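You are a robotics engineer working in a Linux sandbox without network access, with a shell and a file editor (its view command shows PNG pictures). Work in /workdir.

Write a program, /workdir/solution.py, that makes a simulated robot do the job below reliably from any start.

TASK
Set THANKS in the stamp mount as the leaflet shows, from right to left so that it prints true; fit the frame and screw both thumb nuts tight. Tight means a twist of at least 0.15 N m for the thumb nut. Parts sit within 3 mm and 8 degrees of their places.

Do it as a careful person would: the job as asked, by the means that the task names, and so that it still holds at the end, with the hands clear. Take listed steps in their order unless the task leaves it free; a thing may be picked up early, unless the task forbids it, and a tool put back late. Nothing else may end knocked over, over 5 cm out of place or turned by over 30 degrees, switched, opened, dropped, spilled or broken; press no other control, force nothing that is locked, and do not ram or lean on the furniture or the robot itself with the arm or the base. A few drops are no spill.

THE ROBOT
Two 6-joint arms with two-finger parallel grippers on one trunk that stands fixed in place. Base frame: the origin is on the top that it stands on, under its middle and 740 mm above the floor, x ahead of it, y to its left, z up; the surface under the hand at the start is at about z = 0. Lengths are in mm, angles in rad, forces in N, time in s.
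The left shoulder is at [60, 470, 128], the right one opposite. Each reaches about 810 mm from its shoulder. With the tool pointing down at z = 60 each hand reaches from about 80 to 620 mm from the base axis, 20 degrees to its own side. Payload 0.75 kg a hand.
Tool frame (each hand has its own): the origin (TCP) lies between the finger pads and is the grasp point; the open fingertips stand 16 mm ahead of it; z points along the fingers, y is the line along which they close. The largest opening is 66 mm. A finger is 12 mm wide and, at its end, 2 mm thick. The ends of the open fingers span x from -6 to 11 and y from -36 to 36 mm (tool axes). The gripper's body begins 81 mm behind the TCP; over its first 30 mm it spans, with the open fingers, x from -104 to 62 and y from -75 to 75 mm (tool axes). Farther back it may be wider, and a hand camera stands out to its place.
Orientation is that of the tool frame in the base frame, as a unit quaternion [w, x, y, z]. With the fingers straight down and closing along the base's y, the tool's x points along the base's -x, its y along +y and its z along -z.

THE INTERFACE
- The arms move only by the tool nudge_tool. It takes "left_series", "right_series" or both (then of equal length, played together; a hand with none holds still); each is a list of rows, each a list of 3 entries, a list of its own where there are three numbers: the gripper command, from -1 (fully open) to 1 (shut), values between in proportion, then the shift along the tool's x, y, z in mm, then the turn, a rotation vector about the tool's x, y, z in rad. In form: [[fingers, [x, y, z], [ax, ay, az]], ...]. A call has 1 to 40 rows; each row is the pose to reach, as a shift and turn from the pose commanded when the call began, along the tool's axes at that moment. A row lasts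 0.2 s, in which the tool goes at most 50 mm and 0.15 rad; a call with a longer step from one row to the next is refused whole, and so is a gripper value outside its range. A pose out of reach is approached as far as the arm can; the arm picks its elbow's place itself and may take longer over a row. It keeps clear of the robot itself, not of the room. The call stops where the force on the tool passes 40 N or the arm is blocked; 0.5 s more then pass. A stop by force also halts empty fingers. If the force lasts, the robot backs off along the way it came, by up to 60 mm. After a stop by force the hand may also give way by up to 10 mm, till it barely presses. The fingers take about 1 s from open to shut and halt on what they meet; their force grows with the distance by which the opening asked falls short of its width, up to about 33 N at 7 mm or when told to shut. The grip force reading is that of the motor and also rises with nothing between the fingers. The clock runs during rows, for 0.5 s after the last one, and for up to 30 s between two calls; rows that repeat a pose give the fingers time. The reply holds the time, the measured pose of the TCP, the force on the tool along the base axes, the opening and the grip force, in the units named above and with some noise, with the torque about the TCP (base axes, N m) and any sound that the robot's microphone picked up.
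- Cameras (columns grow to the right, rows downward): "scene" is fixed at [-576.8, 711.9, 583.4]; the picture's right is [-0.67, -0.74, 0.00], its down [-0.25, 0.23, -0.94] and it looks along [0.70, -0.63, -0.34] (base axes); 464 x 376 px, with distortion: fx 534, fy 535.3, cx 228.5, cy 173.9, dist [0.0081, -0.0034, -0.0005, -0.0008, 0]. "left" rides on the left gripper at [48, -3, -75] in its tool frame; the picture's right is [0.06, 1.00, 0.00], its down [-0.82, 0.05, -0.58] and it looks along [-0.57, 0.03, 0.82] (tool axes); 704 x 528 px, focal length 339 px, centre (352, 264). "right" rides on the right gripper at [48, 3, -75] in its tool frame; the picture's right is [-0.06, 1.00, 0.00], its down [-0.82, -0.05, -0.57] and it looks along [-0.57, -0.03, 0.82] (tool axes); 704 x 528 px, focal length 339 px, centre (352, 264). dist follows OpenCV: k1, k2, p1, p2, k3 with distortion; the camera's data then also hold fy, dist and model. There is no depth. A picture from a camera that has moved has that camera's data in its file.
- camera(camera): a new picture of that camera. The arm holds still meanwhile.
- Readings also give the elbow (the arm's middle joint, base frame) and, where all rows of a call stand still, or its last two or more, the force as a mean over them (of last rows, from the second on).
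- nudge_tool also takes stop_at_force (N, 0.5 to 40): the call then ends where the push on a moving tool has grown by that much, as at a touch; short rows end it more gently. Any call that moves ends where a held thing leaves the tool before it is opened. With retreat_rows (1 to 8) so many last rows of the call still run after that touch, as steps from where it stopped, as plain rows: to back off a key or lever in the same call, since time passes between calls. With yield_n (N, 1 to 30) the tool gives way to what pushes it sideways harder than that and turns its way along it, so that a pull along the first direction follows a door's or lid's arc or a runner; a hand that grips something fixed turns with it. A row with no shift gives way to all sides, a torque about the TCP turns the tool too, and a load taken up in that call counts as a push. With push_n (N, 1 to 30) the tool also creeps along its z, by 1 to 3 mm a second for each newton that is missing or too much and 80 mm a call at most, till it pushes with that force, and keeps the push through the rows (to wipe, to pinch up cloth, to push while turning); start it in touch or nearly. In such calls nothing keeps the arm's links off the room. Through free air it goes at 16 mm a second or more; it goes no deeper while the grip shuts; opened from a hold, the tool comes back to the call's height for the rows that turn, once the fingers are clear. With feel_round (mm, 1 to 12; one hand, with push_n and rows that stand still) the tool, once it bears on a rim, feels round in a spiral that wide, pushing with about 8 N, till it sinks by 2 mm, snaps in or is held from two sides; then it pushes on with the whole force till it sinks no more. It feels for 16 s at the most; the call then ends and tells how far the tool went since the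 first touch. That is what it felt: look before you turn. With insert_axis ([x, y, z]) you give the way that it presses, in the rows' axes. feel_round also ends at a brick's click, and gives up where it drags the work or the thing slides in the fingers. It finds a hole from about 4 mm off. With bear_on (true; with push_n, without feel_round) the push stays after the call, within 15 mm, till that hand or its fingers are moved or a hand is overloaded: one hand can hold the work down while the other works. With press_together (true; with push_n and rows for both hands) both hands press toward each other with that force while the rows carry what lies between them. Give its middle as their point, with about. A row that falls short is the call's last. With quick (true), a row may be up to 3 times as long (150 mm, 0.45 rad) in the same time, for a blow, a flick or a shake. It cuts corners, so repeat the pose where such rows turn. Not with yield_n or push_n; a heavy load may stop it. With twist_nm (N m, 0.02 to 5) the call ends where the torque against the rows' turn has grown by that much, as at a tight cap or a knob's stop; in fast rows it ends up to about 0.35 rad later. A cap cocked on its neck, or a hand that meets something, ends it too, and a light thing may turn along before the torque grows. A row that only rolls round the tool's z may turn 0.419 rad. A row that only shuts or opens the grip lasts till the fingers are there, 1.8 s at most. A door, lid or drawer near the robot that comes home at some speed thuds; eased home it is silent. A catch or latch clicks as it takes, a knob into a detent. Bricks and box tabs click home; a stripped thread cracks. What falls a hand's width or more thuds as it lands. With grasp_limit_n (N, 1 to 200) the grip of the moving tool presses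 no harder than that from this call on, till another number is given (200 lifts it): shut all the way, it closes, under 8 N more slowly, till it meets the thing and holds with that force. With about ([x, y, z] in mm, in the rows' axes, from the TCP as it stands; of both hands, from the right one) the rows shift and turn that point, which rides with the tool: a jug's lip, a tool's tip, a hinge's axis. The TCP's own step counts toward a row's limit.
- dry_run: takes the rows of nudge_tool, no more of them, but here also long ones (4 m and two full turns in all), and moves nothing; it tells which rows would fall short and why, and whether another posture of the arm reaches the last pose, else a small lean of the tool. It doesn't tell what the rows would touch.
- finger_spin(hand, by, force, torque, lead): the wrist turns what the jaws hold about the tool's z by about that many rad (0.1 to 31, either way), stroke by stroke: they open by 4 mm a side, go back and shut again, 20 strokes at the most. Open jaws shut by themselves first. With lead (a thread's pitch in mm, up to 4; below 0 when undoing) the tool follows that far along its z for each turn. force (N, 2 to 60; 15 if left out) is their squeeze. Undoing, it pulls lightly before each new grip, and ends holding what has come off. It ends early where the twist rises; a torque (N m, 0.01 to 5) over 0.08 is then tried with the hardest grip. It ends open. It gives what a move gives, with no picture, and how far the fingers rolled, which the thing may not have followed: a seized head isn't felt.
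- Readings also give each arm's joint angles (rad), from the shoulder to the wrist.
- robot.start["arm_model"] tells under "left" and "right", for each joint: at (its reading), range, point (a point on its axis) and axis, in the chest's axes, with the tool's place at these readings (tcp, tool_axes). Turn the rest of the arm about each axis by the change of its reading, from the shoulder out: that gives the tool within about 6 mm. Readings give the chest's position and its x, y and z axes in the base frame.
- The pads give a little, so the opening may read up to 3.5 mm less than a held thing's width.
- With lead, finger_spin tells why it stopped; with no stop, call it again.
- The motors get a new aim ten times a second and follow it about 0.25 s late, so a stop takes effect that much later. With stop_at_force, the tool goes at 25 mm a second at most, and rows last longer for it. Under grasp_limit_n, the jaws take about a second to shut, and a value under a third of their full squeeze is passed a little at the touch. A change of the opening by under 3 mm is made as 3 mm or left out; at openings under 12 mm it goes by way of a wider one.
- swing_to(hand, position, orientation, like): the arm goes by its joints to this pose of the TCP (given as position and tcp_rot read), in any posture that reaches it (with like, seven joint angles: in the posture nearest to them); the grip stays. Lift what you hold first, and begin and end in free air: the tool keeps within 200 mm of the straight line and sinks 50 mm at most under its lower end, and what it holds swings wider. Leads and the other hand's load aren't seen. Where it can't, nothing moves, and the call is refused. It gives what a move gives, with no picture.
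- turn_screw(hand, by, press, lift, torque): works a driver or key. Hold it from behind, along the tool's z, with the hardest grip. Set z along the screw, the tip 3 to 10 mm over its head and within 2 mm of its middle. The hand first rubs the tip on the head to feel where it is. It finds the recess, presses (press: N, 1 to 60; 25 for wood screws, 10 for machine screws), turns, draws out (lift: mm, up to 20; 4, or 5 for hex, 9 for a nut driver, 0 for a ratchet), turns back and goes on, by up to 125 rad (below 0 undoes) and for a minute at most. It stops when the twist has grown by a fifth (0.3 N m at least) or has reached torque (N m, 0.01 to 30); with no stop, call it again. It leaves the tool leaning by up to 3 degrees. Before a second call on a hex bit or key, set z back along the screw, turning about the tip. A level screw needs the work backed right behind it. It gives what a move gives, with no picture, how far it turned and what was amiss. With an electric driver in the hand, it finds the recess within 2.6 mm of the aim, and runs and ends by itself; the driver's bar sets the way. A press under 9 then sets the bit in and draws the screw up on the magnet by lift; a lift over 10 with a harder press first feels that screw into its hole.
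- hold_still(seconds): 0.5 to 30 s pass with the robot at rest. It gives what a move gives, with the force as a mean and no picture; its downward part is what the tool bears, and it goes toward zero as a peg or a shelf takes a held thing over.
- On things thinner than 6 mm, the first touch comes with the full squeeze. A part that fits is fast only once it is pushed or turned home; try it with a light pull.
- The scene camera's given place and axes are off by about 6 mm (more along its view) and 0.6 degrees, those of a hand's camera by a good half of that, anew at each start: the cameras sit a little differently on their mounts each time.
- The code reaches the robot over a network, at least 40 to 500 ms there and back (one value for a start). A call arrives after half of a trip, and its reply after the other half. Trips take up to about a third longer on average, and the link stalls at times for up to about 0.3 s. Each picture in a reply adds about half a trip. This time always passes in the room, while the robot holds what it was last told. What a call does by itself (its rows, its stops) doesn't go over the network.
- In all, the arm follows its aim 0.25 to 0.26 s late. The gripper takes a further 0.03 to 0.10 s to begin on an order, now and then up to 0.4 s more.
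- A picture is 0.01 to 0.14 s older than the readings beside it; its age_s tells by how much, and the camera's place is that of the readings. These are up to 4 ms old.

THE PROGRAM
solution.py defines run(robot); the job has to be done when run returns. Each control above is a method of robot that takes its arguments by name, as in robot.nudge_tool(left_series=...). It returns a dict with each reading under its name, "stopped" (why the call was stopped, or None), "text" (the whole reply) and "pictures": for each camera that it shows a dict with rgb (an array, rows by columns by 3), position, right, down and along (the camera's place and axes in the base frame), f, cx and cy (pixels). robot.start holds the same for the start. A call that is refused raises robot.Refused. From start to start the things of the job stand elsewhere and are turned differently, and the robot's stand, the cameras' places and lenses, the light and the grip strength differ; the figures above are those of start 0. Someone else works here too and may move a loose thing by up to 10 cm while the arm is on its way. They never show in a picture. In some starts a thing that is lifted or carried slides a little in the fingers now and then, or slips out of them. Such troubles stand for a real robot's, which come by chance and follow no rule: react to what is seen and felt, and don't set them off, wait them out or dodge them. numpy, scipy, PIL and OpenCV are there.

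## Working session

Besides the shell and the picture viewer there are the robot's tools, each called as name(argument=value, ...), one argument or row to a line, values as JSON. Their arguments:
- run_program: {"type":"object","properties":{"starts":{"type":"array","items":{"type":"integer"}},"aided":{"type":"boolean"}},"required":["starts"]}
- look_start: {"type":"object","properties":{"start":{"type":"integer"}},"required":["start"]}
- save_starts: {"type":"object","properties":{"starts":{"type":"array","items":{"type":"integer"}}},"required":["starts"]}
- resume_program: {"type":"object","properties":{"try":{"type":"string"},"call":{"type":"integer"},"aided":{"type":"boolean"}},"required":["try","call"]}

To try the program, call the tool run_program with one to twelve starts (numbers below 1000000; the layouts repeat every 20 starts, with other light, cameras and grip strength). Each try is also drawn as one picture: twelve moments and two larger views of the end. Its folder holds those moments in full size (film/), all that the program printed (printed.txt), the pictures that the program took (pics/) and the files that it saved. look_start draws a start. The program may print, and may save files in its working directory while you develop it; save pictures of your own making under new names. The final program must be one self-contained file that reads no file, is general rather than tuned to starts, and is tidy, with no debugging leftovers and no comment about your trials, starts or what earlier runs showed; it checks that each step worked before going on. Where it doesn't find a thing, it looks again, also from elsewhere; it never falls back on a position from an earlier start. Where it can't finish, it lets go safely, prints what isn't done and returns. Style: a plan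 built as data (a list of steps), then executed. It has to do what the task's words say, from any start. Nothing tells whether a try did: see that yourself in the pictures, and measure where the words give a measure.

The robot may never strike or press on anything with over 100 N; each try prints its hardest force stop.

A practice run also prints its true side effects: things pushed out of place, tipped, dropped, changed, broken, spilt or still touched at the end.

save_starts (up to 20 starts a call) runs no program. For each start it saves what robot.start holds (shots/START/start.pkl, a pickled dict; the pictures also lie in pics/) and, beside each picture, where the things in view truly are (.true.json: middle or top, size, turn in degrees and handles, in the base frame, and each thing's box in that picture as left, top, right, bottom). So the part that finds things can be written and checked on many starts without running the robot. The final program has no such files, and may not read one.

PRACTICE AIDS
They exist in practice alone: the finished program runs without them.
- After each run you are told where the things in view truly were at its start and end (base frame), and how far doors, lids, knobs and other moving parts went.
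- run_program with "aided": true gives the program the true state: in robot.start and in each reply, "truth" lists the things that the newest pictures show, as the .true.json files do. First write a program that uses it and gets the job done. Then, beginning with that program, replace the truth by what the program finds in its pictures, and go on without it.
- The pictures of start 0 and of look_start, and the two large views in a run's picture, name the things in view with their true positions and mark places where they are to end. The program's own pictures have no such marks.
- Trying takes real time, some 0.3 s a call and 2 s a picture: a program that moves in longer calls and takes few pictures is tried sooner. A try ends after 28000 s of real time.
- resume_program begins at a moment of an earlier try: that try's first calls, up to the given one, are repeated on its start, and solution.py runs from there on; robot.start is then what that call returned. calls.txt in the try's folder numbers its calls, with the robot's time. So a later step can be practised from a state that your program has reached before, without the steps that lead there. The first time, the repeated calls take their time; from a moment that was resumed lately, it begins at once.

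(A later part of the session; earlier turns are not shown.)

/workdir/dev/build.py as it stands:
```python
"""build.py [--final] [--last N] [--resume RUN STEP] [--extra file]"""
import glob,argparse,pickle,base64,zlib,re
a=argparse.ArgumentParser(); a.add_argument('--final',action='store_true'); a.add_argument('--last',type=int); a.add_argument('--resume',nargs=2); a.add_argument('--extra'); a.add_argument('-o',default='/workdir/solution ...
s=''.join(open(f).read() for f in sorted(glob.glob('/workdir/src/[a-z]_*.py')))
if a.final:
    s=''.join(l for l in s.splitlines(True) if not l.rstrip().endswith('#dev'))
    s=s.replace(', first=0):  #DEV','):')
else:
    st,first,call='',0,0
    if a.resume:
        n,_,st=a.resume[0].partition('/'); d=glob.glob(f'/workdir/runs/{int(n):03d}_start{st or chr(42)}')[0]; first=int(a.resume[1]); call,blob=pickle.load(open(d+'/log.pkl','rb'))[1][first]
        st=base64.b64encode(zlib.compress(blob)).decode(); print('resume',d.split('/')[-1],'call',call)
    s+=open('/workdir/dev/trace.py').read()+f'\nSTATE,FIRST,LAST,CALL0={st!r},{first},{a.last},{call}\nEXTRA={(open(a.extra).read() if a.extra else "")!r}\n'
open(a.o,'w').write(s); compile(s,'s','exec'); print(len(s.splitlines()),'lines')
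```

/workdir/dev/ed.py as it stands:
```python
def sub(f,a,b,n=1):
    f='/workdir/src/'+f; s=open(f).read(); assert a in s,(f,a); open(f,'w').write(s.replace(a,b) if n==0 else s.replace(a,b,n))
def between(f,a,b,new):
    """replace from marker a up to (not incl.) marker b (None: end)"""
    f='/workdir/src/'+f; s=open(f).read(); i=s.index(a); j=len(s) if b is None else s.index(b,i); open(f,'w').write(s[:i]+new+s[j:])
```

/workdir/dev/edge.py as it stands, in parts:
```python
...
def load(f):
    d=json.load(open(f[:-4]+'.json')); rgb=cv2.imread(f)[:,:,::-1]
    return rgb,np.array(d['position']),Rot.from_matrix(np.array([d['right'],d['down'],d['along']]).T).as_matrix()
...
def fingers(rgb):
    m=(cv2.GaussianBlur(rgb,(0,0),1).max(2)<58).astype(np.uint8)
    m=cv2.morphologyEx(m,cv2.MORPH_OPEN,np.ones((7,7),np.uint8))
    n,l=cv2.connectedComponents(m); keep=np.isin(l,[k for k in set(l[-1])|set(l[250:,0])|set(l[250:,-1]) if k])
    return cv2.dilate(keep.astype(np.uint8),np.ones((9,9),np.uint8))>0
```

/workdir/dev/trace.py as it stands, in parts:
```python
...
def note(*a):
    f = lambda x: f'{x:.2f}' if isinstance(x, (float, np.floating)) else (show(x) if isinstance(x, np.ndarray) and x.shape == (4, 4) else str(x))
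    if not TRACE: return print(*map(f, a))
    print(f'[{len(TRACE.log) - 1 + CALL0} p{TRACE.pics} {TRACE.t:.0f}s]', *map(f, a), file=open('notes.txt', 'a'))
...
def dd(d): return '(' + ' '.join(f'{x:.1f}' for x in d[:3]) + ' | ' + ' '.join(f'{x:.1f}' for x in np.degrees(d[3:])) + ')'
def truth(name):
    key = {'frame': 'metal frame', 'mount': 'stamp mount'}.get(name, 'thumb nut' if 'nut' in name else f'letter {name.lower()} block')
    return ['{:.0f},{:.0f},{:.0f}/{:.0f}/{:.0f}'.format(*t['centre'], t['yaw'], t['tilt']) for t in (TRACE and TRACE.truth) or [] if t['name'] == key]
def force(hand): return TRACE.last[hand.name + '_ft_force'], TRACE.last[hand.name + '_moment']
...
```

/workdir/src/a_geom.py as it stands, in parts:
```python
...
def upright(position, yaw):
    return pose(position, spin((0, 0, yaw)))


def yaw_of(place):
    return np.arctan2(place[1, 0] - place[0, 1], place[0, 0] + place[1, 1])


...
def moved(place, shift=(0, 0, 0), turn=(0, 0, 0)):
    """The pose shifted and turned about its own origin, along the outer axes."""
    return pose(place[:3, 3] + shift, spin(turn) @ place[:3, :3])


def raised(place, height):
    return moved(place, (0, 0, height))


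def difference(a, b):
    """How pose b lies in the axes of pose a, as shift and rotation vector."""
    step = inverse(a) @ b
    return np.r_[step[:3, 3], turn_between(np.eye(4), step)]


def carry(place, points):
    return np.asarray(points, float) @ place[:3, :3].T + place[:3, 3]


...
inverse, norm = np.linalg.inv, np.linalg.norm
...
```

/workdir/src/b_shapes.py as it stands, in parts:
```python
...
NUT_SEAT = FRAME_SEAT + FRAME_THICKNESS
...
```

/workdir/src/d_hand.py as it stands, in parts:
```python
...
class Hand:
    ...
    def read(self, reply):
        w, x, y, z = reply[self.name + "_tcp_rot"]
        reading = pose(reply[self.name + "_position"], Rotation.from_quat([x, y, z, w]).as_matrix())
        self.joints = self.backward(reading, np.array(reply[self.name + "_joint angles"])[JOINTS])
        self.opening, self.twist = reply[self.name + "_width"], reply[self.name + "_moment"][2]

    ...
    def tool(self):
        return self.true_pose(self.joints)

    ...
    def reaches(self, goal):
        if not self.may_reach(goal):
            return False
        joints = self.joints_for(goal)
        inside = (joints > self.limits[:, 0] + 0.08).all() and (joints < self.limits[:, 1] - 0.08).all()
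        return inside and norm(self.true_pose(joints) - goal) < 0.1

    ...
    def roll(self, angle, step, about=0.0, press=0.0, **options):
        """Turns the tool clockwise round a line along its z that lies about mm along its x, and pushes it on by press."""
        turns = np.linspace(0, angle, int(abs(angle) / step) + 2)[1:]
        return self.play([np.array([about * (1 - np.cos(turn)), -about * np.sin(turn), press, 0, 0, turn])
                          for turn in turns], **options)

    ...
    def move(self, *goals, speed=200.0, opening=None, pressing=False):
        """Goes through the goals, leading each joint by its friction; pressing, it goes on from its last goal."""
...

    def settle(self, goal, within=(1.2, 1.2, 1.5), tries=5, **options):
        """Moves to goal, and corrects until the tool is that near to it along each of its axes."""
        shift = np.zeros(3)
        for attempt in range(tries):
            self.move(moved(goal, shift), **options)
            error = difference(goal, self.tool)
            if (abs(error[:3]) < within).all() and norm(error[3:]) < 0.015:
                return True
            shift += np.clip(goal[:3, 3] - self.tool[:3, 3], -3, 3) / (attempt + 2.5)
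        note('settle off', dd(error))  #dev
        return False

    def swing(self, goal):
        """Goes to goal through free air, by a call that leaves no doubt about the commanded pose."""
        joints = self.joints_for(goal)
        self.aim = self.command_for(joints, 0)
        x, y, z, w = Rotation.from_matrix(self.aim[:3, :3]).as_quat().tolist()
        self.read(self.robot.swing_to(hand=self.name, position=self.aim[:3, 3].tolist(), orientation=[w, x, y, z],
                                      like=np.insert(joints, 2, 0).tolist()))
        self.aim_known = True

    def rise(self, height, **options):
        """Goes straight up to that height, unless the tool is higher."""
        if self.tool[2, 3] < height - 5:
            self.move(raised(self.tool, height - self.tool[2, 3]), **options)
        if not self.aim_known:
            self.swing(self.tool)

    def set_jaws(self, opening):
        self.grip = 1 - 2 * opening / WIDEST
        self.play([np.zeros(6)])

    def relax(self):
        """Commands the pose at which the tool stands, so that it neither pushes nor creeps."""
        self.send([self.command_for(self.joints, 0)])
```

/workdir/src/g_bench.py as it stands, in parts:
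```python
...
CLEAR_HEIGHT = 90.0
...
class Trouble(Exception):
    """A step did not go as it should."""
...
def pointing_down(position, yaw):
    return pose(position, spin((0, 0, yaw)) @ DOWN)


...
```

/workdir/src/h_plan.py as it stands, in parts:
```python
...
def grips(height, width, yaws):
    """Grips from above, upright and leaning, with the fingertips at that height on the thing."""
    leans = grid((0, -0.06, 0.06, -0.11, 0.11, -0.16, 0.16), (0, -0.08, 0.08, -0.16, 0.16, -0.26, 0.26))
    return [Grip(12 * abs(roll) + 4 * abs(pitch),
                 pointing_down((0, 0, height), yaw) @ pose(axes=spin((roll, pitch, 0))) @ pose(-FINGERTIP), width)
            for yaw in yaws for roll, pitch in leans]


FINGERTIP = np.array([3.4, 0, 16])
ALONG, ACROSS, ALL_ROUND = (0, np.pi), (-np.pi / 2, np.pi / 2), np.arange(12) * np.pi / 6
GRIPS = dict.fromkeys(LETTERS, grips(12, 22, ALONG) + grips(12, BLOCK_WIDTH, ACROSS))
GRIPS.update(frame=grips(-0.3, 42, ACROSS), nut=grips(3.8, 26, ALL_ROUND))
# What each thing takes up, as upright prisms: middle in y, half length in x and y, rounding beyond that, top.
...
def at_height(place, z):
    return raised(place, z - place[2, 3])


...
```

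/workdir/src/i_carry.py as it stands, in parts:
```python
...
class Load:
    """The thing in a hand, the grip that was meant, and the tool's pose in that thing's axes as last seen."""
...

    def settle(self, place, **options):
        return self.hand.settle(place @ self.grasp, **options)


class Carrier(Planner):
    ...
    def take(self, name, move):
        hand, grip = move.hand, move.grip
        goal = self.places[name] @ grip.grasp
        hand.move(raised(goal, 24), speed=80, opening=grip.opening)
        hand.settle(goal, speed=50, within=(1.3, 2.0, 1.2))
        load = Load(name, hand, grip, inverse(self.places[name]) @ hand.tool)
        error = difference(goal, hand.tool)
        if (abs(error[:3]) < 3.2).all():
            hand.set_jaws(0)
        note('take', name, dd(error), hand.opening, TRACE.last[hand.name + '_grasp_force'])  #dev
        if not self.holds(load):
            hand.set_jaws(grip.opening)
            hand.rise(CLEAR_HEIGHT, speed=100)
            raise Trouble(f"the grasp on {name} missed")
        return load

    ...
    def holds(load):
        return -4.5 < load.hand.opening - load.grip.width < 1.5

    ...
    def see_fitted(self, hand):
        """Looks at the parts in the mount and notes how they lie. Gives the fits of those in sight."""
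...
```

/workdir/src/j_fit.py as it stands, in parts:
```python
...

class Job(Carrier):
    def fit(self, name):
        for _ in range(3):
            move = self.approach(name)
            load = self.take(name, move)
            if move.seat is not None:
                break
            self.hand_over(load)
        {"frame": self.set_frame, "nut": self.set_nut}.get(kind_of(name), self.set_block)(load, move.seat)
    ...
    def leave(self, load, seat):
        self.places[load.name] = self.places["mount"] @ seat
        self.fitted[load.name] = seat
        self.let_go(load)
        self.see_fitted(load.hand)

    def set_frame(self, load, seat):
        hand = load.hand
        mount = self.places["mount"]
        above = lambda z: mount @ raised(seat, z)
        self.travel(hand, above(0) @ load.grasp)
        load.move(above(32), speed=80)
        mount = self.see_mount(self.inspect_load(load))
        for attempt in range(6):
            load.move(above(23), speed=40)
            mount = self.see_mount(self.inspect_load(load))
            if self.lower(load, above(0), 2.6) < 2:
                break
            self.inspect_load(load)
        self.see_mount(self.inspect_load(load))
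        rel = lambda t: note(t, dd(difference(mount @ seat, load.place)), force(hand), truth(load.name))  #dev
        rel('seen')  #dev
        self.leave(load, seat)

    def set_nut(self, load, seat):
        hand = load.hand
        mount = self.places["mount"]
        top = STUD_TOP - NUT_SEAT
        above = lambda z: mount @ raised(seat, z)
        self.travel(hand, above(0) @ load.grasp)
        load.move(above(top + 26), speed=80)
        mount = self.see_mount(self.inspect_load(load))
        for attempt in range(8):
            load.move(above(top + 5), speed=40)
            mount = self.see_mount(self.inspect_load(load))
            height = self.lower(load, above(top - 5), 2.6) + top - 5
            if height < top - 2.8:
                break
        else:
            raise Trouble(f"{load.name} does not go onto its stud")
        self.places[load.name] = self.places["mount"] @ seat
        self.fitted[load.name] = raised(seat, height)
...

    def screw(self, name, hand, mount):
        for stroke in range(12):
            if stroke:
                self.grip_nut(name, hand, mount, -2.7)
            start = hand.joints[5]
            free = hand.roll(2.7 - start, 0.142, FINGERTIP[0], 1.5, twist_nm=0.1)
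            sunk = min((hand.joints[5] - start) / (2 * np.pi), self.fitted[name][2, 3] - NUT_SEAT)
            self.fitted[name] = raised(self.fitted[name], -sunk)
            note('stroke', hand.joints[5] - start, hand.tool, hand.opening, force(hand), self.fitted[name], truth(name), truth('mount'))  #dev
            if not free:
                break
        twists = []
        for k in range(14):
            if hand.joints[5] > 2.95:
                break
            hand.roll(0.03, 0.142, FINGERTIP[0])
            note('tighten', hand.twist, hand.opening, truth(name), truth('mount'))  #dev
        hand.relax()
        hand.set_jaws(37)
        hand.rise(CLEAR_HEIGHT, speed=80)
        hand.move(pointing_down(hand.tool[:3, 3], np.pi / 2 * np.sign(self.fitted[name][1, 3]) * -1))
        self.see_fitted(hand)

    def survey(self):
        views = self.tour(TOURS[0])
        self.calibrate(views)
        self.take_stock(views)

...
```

```bash
cd /workdir; cat runs/017_start0/notes.txt | cut -c1-260; ls runs/017_start0 runs/017_start0/pics | head -40
```

```text
[199 p0 0s] ==== STEP 8 fit first nut
[199 p0 0s] approach first nut right 0.00 <396.8 -322.1 20.0 y-0.0 t0.0,-0.1> direct
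[202 p1 370s] spot first nut <392.1 -322.2 0.2 y0.0 t0.0,0.0> 54 0.62 0.63 ['433,-49,6/167/0', '398,-317,6/-98/0']
[206 p1 378s] take first nut (-1.0 -1.1 0.7 | 0.0 0.0 0.1) 24.40 32.90
[210 p2 385s] held first nut (0.4 -1.2 -2.1 | 0.0 0.2 -0.0) 72 1.00 <337.9 17.4 59.5 y89.1 t0.4,0.5> ['433,-49,6/167/0', '338,21,66/-12/1'] 24.40
[210 p2 385s] mount (0.7 -0.1 -0.2 | -0.0 0.4 0.1) 103 0.77
[212 p3 388s] held first nut (0.0 -0.0 -0.1 | -0.0 0.1 -0.0) 65 0.90 <337.7 16.6 41.4 y89.5 t0.3,0.4> ['433,-49,6/167/0', '338,20,48/-12/0'] 24.40
[212 p3 388s] mount (0.8 -0.0 -0.1 | -0.0 0.5 0.1) 89 0.72
[213 p3 392s]   lower (-0.4 1.1 1.7 | 0.2 0.2 0.3) [-0.7, -1.9, 3.4] ['433,-49,6/167/0', '336,21,43/-12/0']
[214 p3 393s]   lower (-0.1 1.1 -0.3 | 0.2 0.3 0.3) [5.8, 9.8, 14.6] ['433,-49,6/167/0', '336,21,41/-12/0']
[215 p3 401s] stroke 3.20 <334.9 14.8 55.4 y-94.2 t-0.7,0.1> 24.40 ([5.1, 8.4, 14.6], [-0.35, 0.17, 0.1]) <0.0 92.0 34.3 y90.0 t0.0,0.0> ['433,-49,6/167/0', '336,22,41/163/0'] ['335,-70,20/-90/0']
[219 p3 409s] grip (-1.0 0.8 4.7 | -0.4 -0.2 0.2) ['433,-49,6/167/0', '336,23,41/163/0'] ['335,-69,20/-90/0']
[221 p3 421s] stroke 5.37 <334.3 14.6 47.9 y-94.1 t-0.5,-0.2> 24.40 ([6.6, 13.5, 11.1], [-0.37, 0.18, 0.05]) <0.0 92.0 33.4 y90.0 t0.0,0.0> ['433,-49,6/167/0', '335,22,40/-142/0'] ['335,-70,20/-90/0']
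[225 p3 430s] grip (-3.0 -1.4 4.5 | -0.1 -0.5 0.2) ['433,-49,6/167/0', '335,23,40/-142/0'] ['335,-69,20/-90/0']
[227 p3 444s] stroke 5.36 <334.0 13.8 47.3 y-93.9 t-1.0,-0.5> 24.60 ([3.3, 5.7, 10.8], [0.1, -0.04, 0.06]) <0.0 92.0 32.6 y90.0 t0.0,0.0> ['433,-49,6/167/0', '335,23,39/-88/0'] ['335,-69,20/-90/0']
[231 p3 453s] grip (0.5 0.4 0.9 | -0.0 0.0 0.2) ['433,-49,6/167/0', '334,22,39/-69/0'] ['334,-70,20/-90/0']
[233 p3 464s] stroke 5.37 <334.6 17.8 49.4 y-94.1 t-0.4,0.3> 24.40 ([5.5, 12.2, 7.1], [-0.03, -0.09, 0.07]) <0.0 92.0 31.7 y90.0 t0.0,0.0> ['433,-49,6/167/0', '336,23,38/-17/0'] ['335,-69,20/-90/0']
[237 p3 472s] grip (-0.6 0.4 4.7 | -0.2 -0.4 0.1) ['433,-49,6/167/0', '336,23,38/-17/0'] ['335,-69,20/-90/0']
[239 p3 482s] REPLY nudge_tool stopped in row 33 (right hand): the torque grew by the amount asked; the commanded pose is now the measured one ['stopped in row 33 (right hand): the torque grew by the amount asked; the commanded pose is now the measured one']
[239 p3 482s] stroke 4.55 <337.4 16.0 45.8 y-47.6 t-0.8,0.1> 24.40 ([-5.8, -9.0, -2.9], [0.24, -0.28, -0.07]) <0.0 92.0 31.0 y90.0 t0.0,0.0> ['433,-49,6/167/0', '336,22,38/84/0'] ['335,-70,20/-90/0']
[240 p3 483s] tighten 0.12 24.40 ['433,-49,6/167/0', '335,22,38/83/0'] ['335,-70,20/-90/0']
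[241 p3 484s] tighten 0.06 24.40 ['433,-49,6/167/0', '336,22,38/81/0'] ['335,-70,20/-90/0']
[242 p3 485s] tighten 0.07 24.40 ['433,-49,6/167/0', '336,22,38/80/0'] ['335,-70,20/-90/0']
[243 p3 486s] tighten 0.08 24.40 ['433,-49,6/167/0', '336,22,38/78/0'] ['335,-70,20/-90/0']
[244 p3 487s] tighten 0.09 24.40 ['433,-49,6/167/0', '336,22,38/76/0'] ['335,-70,20/-90/0']
[245 p3 488s] tighten 0.12 24.40 ['433,-49,6/167/0', '336,22,38/75/0'] ['335,-70,20/-91/0']
[246 p3 489s] tighten 0.12 24.40 ['433,-49,6/167/0', '336,22,38/73/0'] ['335,-70,20/-91/0']
[247 p3 490s] tighten 0.11 24.40 ['433,-49,6/167/0', '336,22,38/71/0'] ['335,-70,20/-91/0']
[248 p3 491s] tighten 0.16 24.40 ['433,-49,6/167/0', '336,22,38/70/0'] ['335,-70,20/-91/0']
[249 p3 492s] tighten 0.16 24.40 ['433,-49,6/167/0', '336,22,38/68/0'] ['335,-70,20/-91/0']
[250 p3 494s] tighten 0.15 24.40 ['433,-49,6/167/0', '336,22,38/67/0'] ['335,-70,20/-91/0']
[251 p3 495s] tighten 0.16 24.40 ['433,-49,6/167/0', '336,22,38/65/0'] ['335,-70,20/-91/0']
[252 p3 496s] tighten 0.16 24.40 ['433,-49,6/167/0', '336,22,38/64/0'] ['335,-70,20/-91/0']
[253 p3 497s] tighten 0.19 24.40 ['433,-49,6/167/0', '336,22,38/62/0'] ['335,-70,20/-91/0']
[259 p4 504s] mount (-2.0 1.3 -0.3 | 0.1 0.7 -0.3) 664 0.81
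[259 p4 504s]    fitted T <0.3 -48.4 17.7 y-89.5 t0.0,0.0> 44 1.00 ['335,-117,32/-90/0']
[259 p4 504s]    fitted H <0.5 -29.5 17.7 y-90.5 t-0.0,-0.0> 51 0.85 ['336,-99,32/-90/0']
[259 p4 504s]    fitted A <0.4 -10.5 17.7 y-89.7 t0.0,0.0> 42 0.88 ['336,-80,32/-90/0']
[259 p4 504s]    fitted N <0.5 8.3 17.8 y-89.9 t-0.0,0.1> 50 0.83 ['336,-61,32/-90/0']
[259 p4 504s]    fitted K <0.3 27.6 17.7 y-90.2 t0.0,-0.0> 57 0.98 ['336,-42,32/-90/0']
[259 p4 504s]    fitted S <0.3 47.3 17.9 y-90.2 t-0.0,0.0> 43 0.84 ['336,-22,32/-90/0']
[259 p4 504s]    fitted frame <-0.0 -0.2 26.1 y179.8 t-0.1,0.1> 186 0.99 ['335,-70,28/90/0']
[259 p4 504s]    fitted first nut <0.0 92.0 31.2 y90.0 t0.0,0.1> 67 0.76 ['433,-49,6/167/0', '336,23,38/62/0']
[259 p4 504s] ==== STEP 9 fit second nut
[259 p4 504s] approach second nut right 0.00 <432.2 -51.4 19.9 y90.0 t-0.0,-0.0> direct
[263 p5 515s] spot second nut <431.9 -54.6 -0.4 y-0.0 t-0.0,0.2> 66 0.75 0.76 ['433,-49,6/167/0', '336,23,38/62/0']
[268 p5 524s] take second nut (-0.1 0.3 -1.0 | 0.0 -0.0 -0.0) 24.40 33.60
[272 p6 530s] held second nut (-0.2 0.8 -0.0 | 0.1 0.0 0.0) 62 0.87 <334.2 -165.2 67.8 y-0.7 t0.2,-0.3> ['336,-162,74/166/0', '336,23,38/62/0'] 24.40
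[272 p6 530s] mount (0.2 1.7 -0.4 | 0.1 -0.0 -0.2) 585 0.83
[274 p7 533s] held second nut (-0.1 -0.1 0.4 | 0.1 0.0 0.0) 58 0.82 <332.4 -165.1 44.9 y-0.8 t0.2,-0.4> ['335,-162,51/166/0', '336,23,38/62/0'] 24.40
[274 p7 533s] mount (-0.2 1.8 -0.2 | 0.1 0.0 -0.3) 576 0.83
[275 p7 537s]   lower (-0.7 -0.6 7.2 | -0.2 -0.1 -0.3) [1.9, 0.3, 3.7] ['335,-162,48/165/0', '336,23,38/62/0']
[276 p7 538s]   lower (-0.8 -0.5 4.0 | -0.1 -0.2 -0.2) [0.9, 1.5, 4.9] ['335,-162,45/165/0', '336,23,38/62/0']
[277 p7 540s]   lower (-0.9 -0.6 0.5 | -0.1 -0.2 -0.2) [4.9, 4.4, 9.5] ['335,-162,41/165/0', '336,22,38/62/0']
[278 p7 548s] stroke 3.37 <331.2 -167.1 54.7 y-105.4 t0.1,0.0> 24.40 ([3.7, 4.1, 11.4], [-0.27, 0.28, 0.04]) <0.0 -92.0 35.0 y0.0 t0.0,0.0> ['335,-161,41/-29/0', '336,23,38/62/0'] ['336,-69,20/-90/0']
[282 p7 557s] grip (-1.1 -0.6 1.1 | 0.1 0.1 0.2) ['335,-161,41/-29/0', '336,23,38/62/0'] ['336,-69,20/-90/0']
[284 p7 573s] stroke 5.37 <330.8 -168.9 52.3 y-106.3 t-0.4,-0.2> 24.40 ([2.0, 1.0, 11.0], [-0.09, 0.0, 0.04]) <0.0 -92.0 34.2 y0.0 t0.0,0.0> ['335,-161,40/26/0', '336,23,38/62/0'] ['336,-69,20/-90/0']
[288 p7 581s] grip (-1.1 -1.4 1.0 | -0.0 0.2 0.3) ['335,-161,40/26/0', '336,23,38/62/0'] ['336,-69,20/-90/0']
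[290 p7 598s] stroke 5.34 <330.7 -168.3 51.0 y-105.8 t-0.2,-0.1> 24.60 ([3.8, 4.2, 10.6], [-0.35, 0.29, 0.09]) <0.0 -92.0 33.3 y0.0 t0.0,0.0> ['335,-161,39/82/0', '336,23,38/62/0'] ['335,-69,20/-90/0']
[294 p7 607s] grip (-1.3 -0.7 -0.3 | -0.1 -0.1 0.2) ['335,-161,39/82/0', '336,23,38/62/0'] ['335,-69,20/-90/0']
[296 p7 622s] stroke 5.36 <331.1 -168.0 51.1 y-106.3 t-0.2,-0.1> 24.80 ([-1.8, -3.2, 9.6], [0.16, -0.02, 0.02]) <0.0 -92.0 32.5 y0.0 t0.0,0.0> ['335,-161,38/134/0', '336,23,38/62/0'] ['336,-69,20/-90/0']
[300 p7 630s] grip (-0.3 0.6 -0.4 | -0.0 0.0 0.2) ['335,-161,38/134/0', '336,23,38/62/0'] ['336,-69,20/-90/0']
[302 p7 646s] stroke 5.36 <331.8 -167.8 50.4 y-106.2 t-0.0,-0.1> 24.40 ([-0.5, -1.8, 11.5], [0.08, -0.1, 0.07]) <0.0 -92.0 31.6 y0.0 t0.0,0.0> ['336,-161,37/-175/0', '336,23,38/63/0'] ['336,-69,20/-90/0']
[306 p7 654s] grip (-0.3 0.3 0.2 | 0.1 -0.1 0.2) ['336,-161,37/-175/0', '336,23,38/63/0'] ['336,-69,20/-90/0']
[308 p7 669s] stroke 5.37 <331.8 -168.5 49.4 y-106.6 t-0.4,-0.1> 24.40 ([-3.6, -4.8, 9.6], [0.18, -0.23, 0.05]) <0.0 -92.0 30.8 y0.0 t0.0,0.0> ['336,-161,36/-122/0', '336,23,38/63/0'] ['336,-69,20/-90/0']
[312 p7 678s] grip (0.0 0.6 0.4 | 0.0 -0.1 0.1) ['336,-161,37/-122/0', '336,23,38/63/0'] ['336,-69,20/-90/0']
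[314 p7 692s] stroke 5.37 <331.3 -167.8 47.9 y-106.6 t0.0,0.0> 24.60 ([2.0, 0.9, 9.7], [-0.15, 0.09, 0.03]) <0.0 -92.0 29.9 y0.0 t0.0,0.0> ['336,-161,36/-68/0', '336,23,38/62/0'] ['336,-69,20/-90/0']
[318 p7 701s] grip (0.3 -0.5 -0.8 | -0.0 0.0 0.2) ['336,-161,36/-69/0', '336,23,38/63/0'] ['336,-69,20/-90/0']
[320 p7 708s] REPLY nudge_tool stopped in row 18 (right hand): the torque grew by the amount asked; the commanded pose is now the measured one ['stopped in row 18 (right hand): the torque grew by the amount asked; the commanded pose is now the measured one']
[320 p7 708s] stroke 2.34 <332.9 -162.0 49.2 y67.8 t0.4,0.1> 24.80 ([-1.5, -1.6, -0.2], [0.12, -0.19, -0.17]) <0.0 -92.0 29.7 y0.0 t0.0,0.0> ['335,-162,35/158/0', '336,22,38/62/0'] ['335,-70,20/-90/0']
[321 p7 710s] tighten 0.20 24.80 ['335,-162,35/158/0', '336,22,38/62/0'] ['335,-70,20/-90/0']
[322 p7 711s] tighten 0.21 24.80 ['335,-162,35/156/0', '336,22,38/62/0'] ['335,-70,20/-90/0']
[323 p7 712s] tighten 0.30 24.80 ['335,-162,35/155/0', '336,22,38/62/0'] ['335,-70,20/-90/0']
[324 p7 713s] tighten 0.31 24.80 ['335,-162,35/153/0', '336,22,38/62/0'] ['335,-70,20/-90/0']
[325 p7 714s] tighten 0.28 24.80 ['335,-162,35/152/0', '336,22,38/62/0'] ['335,-70,20/-90/0']
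[326 p7 715s] tighten 0.29 24.80 ['335,-161,35/152/0', '336,23,38/62/0'] ['335,-69,20/-90/0']
[327 p7 716s] tighten 0.22 24.80 ['335,-161,35/152/0', '336,23,38/62/0'] ['335,-69,20/-90/0']
[328 p7 717s] tighten 0.21 24.80 ['335,-161,35/152/0', '336,23,38/62/0'] ['335,-69,20/-90/0']
[329 p7 718s] tighten 0.17 24.60 ['335,-161,35/152/0', '336,23,38/62/0'] ['335,-69,20/-90/0']
[330 p7 719s] tighten 0.10 24.40 ['335,-161,35/152/0', '336,23,38/62/0'] ['335,-69,20/-90/0']
[331 p7 720s] tighten 0.06 24.40 ['335,-161,35/152/0', '336,23,38/62/0'] ['335,-69,20/-90/0']
[332 p7 722s] tighten 0.13 24.40 ['334,-161,35/152/0', '336,23,38/62/0'] ['335,-69,20/-90/0']
[333 p7 723s] tighten 0.22 24.40 ['334,-161,35/151/0', '336,23,38/62/0'] ['335,-69,20/-90/0']
[334 p7 724s] tighten 0.27 24.40 ['334,-161,35/151/0', '336,23,38/62/0'] ['335,-69,20/-90/0']
[340 p8 732s] mount (-0.2 1.3 -0.2 | 0.1 0.0 -0.1) 685 0.82
[340 p8 732s]    fitted T <0.4 -48.3 17.7 y-89.9 t0.0,0.0> 41 0.93 ['335,-118,32/-90/0']
[340 p8 732s]    fitted H <0.5 -29.4 17.8 y-90.1 t-0.0,-0.0> 48 0.80 ['335,-99,32/-90/0']
[340 p8 732s]    fitted A <0.5 -10.5 17.7 y-89.9 t0.1,0.0> 43 0.90 ['335,-80,32/-90/0']
[340 p8 732s]    fitted N <0.4 8.4 17.8 y-89.8 t-0.0,0.0> 44 0.73 ['335,-61,32/-90/0']
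[340 p8 732s]    fitted K <0.4 27.6 17.7 y-90.3 t0.0,-0.1> 47 0.81 ['335,-42,32/-90/0']
[340 p8 732s]    fitted S <0.4 46.5 17.9 y-90.4 t-0.0,0.0> 48 0.94 ['335,-22,32/-90/0']
[340 p8 732s]    fitted frame <-0.0 -0.7 25.6 y179.9 t-0.1,0.1> 159 1.00 ['335,-70,28/90/0']
[340 p8 732s]    fitted first nut <0.1 92.6 31.0 y90.0 t0.0,0.3> 80 0.88 ['335,-161,35/152/0', '335,23,38/62/0']
[340 p8 732s]    fitted second nut <-0.2 -92.2 29.9 y0.0 t-0.0,-0.1> 46 0.68 ['335,-161,35/152/0', '335,23,38/62/0']
[340 p8 732s] END cpu 9.60
runs/017_start0:
calls.txt
film
film.png
log.pkl
notes.txt
pics
printed.txt
solution.py

runs/017_start0/pics:
239_right.json
239_right.png
242_right.json
242_right.png
251_right.json
251_right.png
253_right.json
253_right.png
304_right.json
304_right.png
309_right.json
309_right.png
318_right.json
318_right.png
320_right.json
320_right.png
392_right.json
392_right.png
```

```bash
cd /workdir; grep -h "take " runs/012_*/notes.txt | cut -c1-100 | awk '{print $NF}' | tr '\n' ' '; echo; cat runs/017_start0/printed.txt | tail -20; tail -3 runs/017_start0/calls.txt | cut -c1-300; grep -c . runs/012_start0/notes.txt; grep -h "END\|STEP" runs/012_start1/notes.txt
```

```text
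338 729.3 s swing_to
339 732.0 s nudge_tool
340 732.4 s cameragrep: runs/012_*/notes.txt: No such file or directory
grep: runs/012_start0/notes.txt: No such file or directory
grep: runs/012_start1/notes.txt: No such file or directory
```

```bash
cd /workdir; for r in runs/012_start*; do grep -h "take " $r/printed.txt | awk '{print $NF}' | tr '\n' ' '; echo; done; grep -h "END\|STEP" runs/012_start1/printed.txt; sed -n 1,200p runs/012_start1/printed.txt | grep -A22 "STEP 6" | cut -c1-200
```

```text
33.20 32.80 33.20 32.90 33.00 32.90 32.70 
33.20 32.50 33.30 32.40 33.70 33.30 32.60 
32.20 32.10 31.70 0.00 
[0 p0 0s] ==== STEP 0 survey
[32 p13 48s] ==== STEP 1 fit T
[55 p17 94s] ==== STEP 2 fit H
[76 p21 129s] ==== STEP 3 fit A
[98 p25 167s] ==== STEP 4 fit N
[118 p29 202s] ==== STEP 5 fit K
[142 p33 252s] ==== STEP 6 fit S
[164 p37 291s] ==== STEP 7 fit frame
[175 p39 313s] END cpu 22.06
[142 p33 252s] ==== STEP 6 fit S
[142 p33 252s] approach S right 0.53 <95.3 1.8 27.7 y-50.0 t-2.9,3.5> direct
[146 p34 262s] spot S <91.7 4.1 -0.3 y-49.4 t-0.0,0.3> 154 0.91 0.99 [([86.0, 2.0, 14.0], -49.0, 0)]
[149 p34 268s] take S (0.0 -0.6 0.4 | -0.1 0.2 -0.1) 20.90 33.30
[153 p35 274s] held S (-0.6 -0.6 0.1 | -0.1 -0.1 -0.2) 103 0.91 <288.8 -17.9 54.4 y-90.7 t-0.1,0.1> [([283.0, -18.0, 69.0], -90.0, 0)] 20.90
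[153 p35 274s] mount (-0.1 -2.1 0.1 | -0.4 0.2 0.0) 119 0.82
[156 p36 279s] held S (-0.1 0.2 0.6 | 0.4 -0.1 0.0) 100 0.88 <290.3 -24.5 29.7 y-90.2 t-0.1,0.6> [([285.0, -25.0, 44.0], -90.0, 0)] 20.90
[156 p36 279s] mount (0.1 -1.7 -0.2 | -0.4 0.2 0.0) 113 0.81
[157 p36 282s]   lower (0.2 -0.6 6.1 | -0.2 0.2 0.2) [-0.5, -1.5, 2.1] [([285.0, -25.0, 40.0], -90.0, 0)]
[158 p36 283s]   lower (0.3 -0.6 3.4 | -0.3 0.2 0.2) [0.5, 1.2, 4.3] [([285.0, -25.0, 37.0], -90.0, 1)]
[159 p36 285s]   lower (0.0 -0.3 -0.3 | -0.3 0.1 0.2) [0.5, 1.1, 3.8] [([285.0, -25.0, 33.0], -90.0, 1)]
[160 p36 286s] slid (0.4 -0.4 2.5 | -0.1 0.3 0.3) ([5.9, 15.3, -2.1], [-0.07, 0.06, 0.02]) [([285.0, -25.0, 34.0], -90.0, 0)]
[161 p36 288s] down (-0.9 0.2 1.2 | 0.2 0.3 -0.3) ([-5.6, -12.4, 1.9], [0.1, -0.01, -0.05]) [([286.0, -24.0, 32.0], -90.0, 0)]
[164 p37 291s] mount (0.2 -2.1 -0.2 | -0.3 0.4 -0.0) 165 0.86
[164 p37 291s] SET S (-0.5 0.3 0.6 | 0.4 0.1 -0.4) 117 0.92 [([286.0, -24.0, 32.0], -90.0, 0)] [([285.0, -71.0, 20.0], -90.0, 0)]
[164 p37 291s] ==== STEP 7 fit frame
[164 p37 291s] approach frame right 0.00 <190.5 -85.5 28.4 y-89.1 t-0.2,-0.0> direct
[167 p38 296s] spot frame <189.9 -84.8 12.0 y1.1 t0.1,0.2> 211 1.00 [([185.0, -86.0, 14.0], -88.0, 0)]
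[170 p38 302s] take frame (-0.2 -0.4 0.4 | -0.1 0.1 0.2) 41.00 32.60
[175 p39 313s] held frame (-0.4 0.8 0.0 | 0.2 -0.4 -0.1) 174 0.91 <290.1 -71.1 56.3 y179.0 t0.5,0.2> [([286.0, -72.0, 59.0], 89.0, 1)] 41.00
[175 p39 313s] mount (-0.8 -0.2 -0.1 | -0.0 0.0 0.1) 0 0.00
Traceback (most recent call last):
  File "solution.py", line 1296, in run
```

```bash
cd /workdir; cat > /tmp/e.py <<'EOF'
exec(open('/workdir/dev/ed.py').read())
between('d_hand.py','    def settle(','    def swing(','''    def settle(self, goal, within, **options):
        """Comes down onto goal, again if need be, until the tool is that near to it along each of its axes."""
        shift = np.zeros(3)
        for attempt in range(5):
            if attempt:
                self.move(raised(moved(goal, shift), 9), **options)
            self.move(moved(goal, shift), **options)
            error = difference(goal, self.tool)
            if (abs(error[:3]) < within).all() and norm(error[3:]) < 0.02:
                return True
            note('settle off', dd(error))  #dev
            shift += np.clip(goal[:3, 3] - self.tool[:3, 3], -4, 4) / (attempt + 2)
        return False

''')
sub('h_plan.py','nut=grips(3.8, 26, ALL_ROUND)','nut=grips(4.5, 26, ALL_ROUND)')
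sub('i_carry.py','''    def settle(self, place, **options):
        return self.hand.settle(place @ self.grasp, **options)

''','')
sub('i_carry.py','hand.settle(goal, speed=50, within=(1.3, 2.0, 1.2))','hand.settle(goal, (1.5, 2.2, 1.5), speed=50)')
between('j_fit.py','        self.places[load.name] = self.places["mount"] @ seat\n        self.fitted[load.name] = raised(seat, height)','    def survey(','''        self.places[load.name] = self.places["mount"] @ seat
        self.fitted[load.name] = raised(seat, height)
        self.screw(load.name, hand, mount)

    def grip_nut(self, name, hand, mount, roll):
        """Comes down on the nut on its stud with the wrist at that roll, and shuts the fingers."""
        grip = GRIPS["nut"][0]
        yaw = yaw_of(hand.tool @ inverse(grip.grasp)) + hand.joints[5] - roll
        goal = upright(carry(mount, self.fitted[name][:3, 3]), yaw) @ grip.grasp
        hand.move(at_height(hand.tool, goal[2, 3] + 14), raised(goal, 14), speed=80)
        hand.settle(goal, (2.2, 2.5, 2.0), speed=40)
        note('grip', dd(difference(goal, hand.tool)), truth(name), truth('mount'))  #dev
        hand.set_jaws(0)
        if not self.holds(Load(name, hand, grip, grip.grasp)):
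            raise Trouble(f"the grasp on {name} missed")

    @staticmethod
    def tighten(hand):
        """Turns on in small steps till the twist is firm or the fingers slip. Gives the highest twist read."""
        peak = 0.0
        for _ in range(12):
            hand.roll(0.035, 0.142, FINGERTIP[0])
            peak = max(peak, hand.twist)
            note('tighten', hand.twist, hand.opening, truth('nut'), truth('mount'))  #dev
            if peak > FIRM_TWIST or hand.twist < peak - 0.05 or hand.joints[5] > 2.98:
                break
        return peak

    def nut_height(self, name, hand):
        """Looks at the nut on its stud. Gives the mount's place, and how far the nut is above the frame."""
        along = np.sign(self.fitted[name][1, 3]) * np.pi / 2
        hand.rise(CLEAR_HEIGHT, speed=80)
        ...

    def screw(self, name, hand, mount):
        firm = 0
        for stroke in range(16):
            if stroke:
                self.grip_nut(name, hand, mount, -2.6)
            start = hand.joints[5]
            free = hand.roll(2.6 - start, 0.142, FINGERTIP[0], 1.5, twist_nm=0.1)
            sunk = min((hand.joints[5] - start) / (2 * np.pi), self.fitted[name][2, 3] - NUT_SEAT)
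            self.fitted[name] = raised(self.fitted[name], -sunk)
            note('stroke', hand.joints[5] - start, hand.tool, hand.opening, force(hand), self.fitted[name], truth(name), truth('mount'))  #dev
            firm = firm + 1 if not free and self.tighten(hand) > LEAST_TWIST else 0
            hand.relax()
            hand.set_jaws(GRIPS["nut"][0].opening + 3)
            if firm == 2:
                break
        hand.rise(CLEAR_HEIGHT, speed=80)
        for yaw in (np.pi / 2, -np.pi / 2):
            goal = pointing_down(hand.tool[:3, 3], yaw)
            if hand.reaches(goal):
                hand.move(goal)
                self.see_fitted(hand)

''')
sub('j_fit.py','class Job(Carrier):','FIRM_TWIST, LEAST_TWIST = 0.27, 0.22\n\n\nclass Job(Carrier):')
between('j_fit.py','    def nut_height(','    def screw(','')
EOF
python3 /tmp/e.py; python3 dev/build.py
```

```text
1405 lines
```

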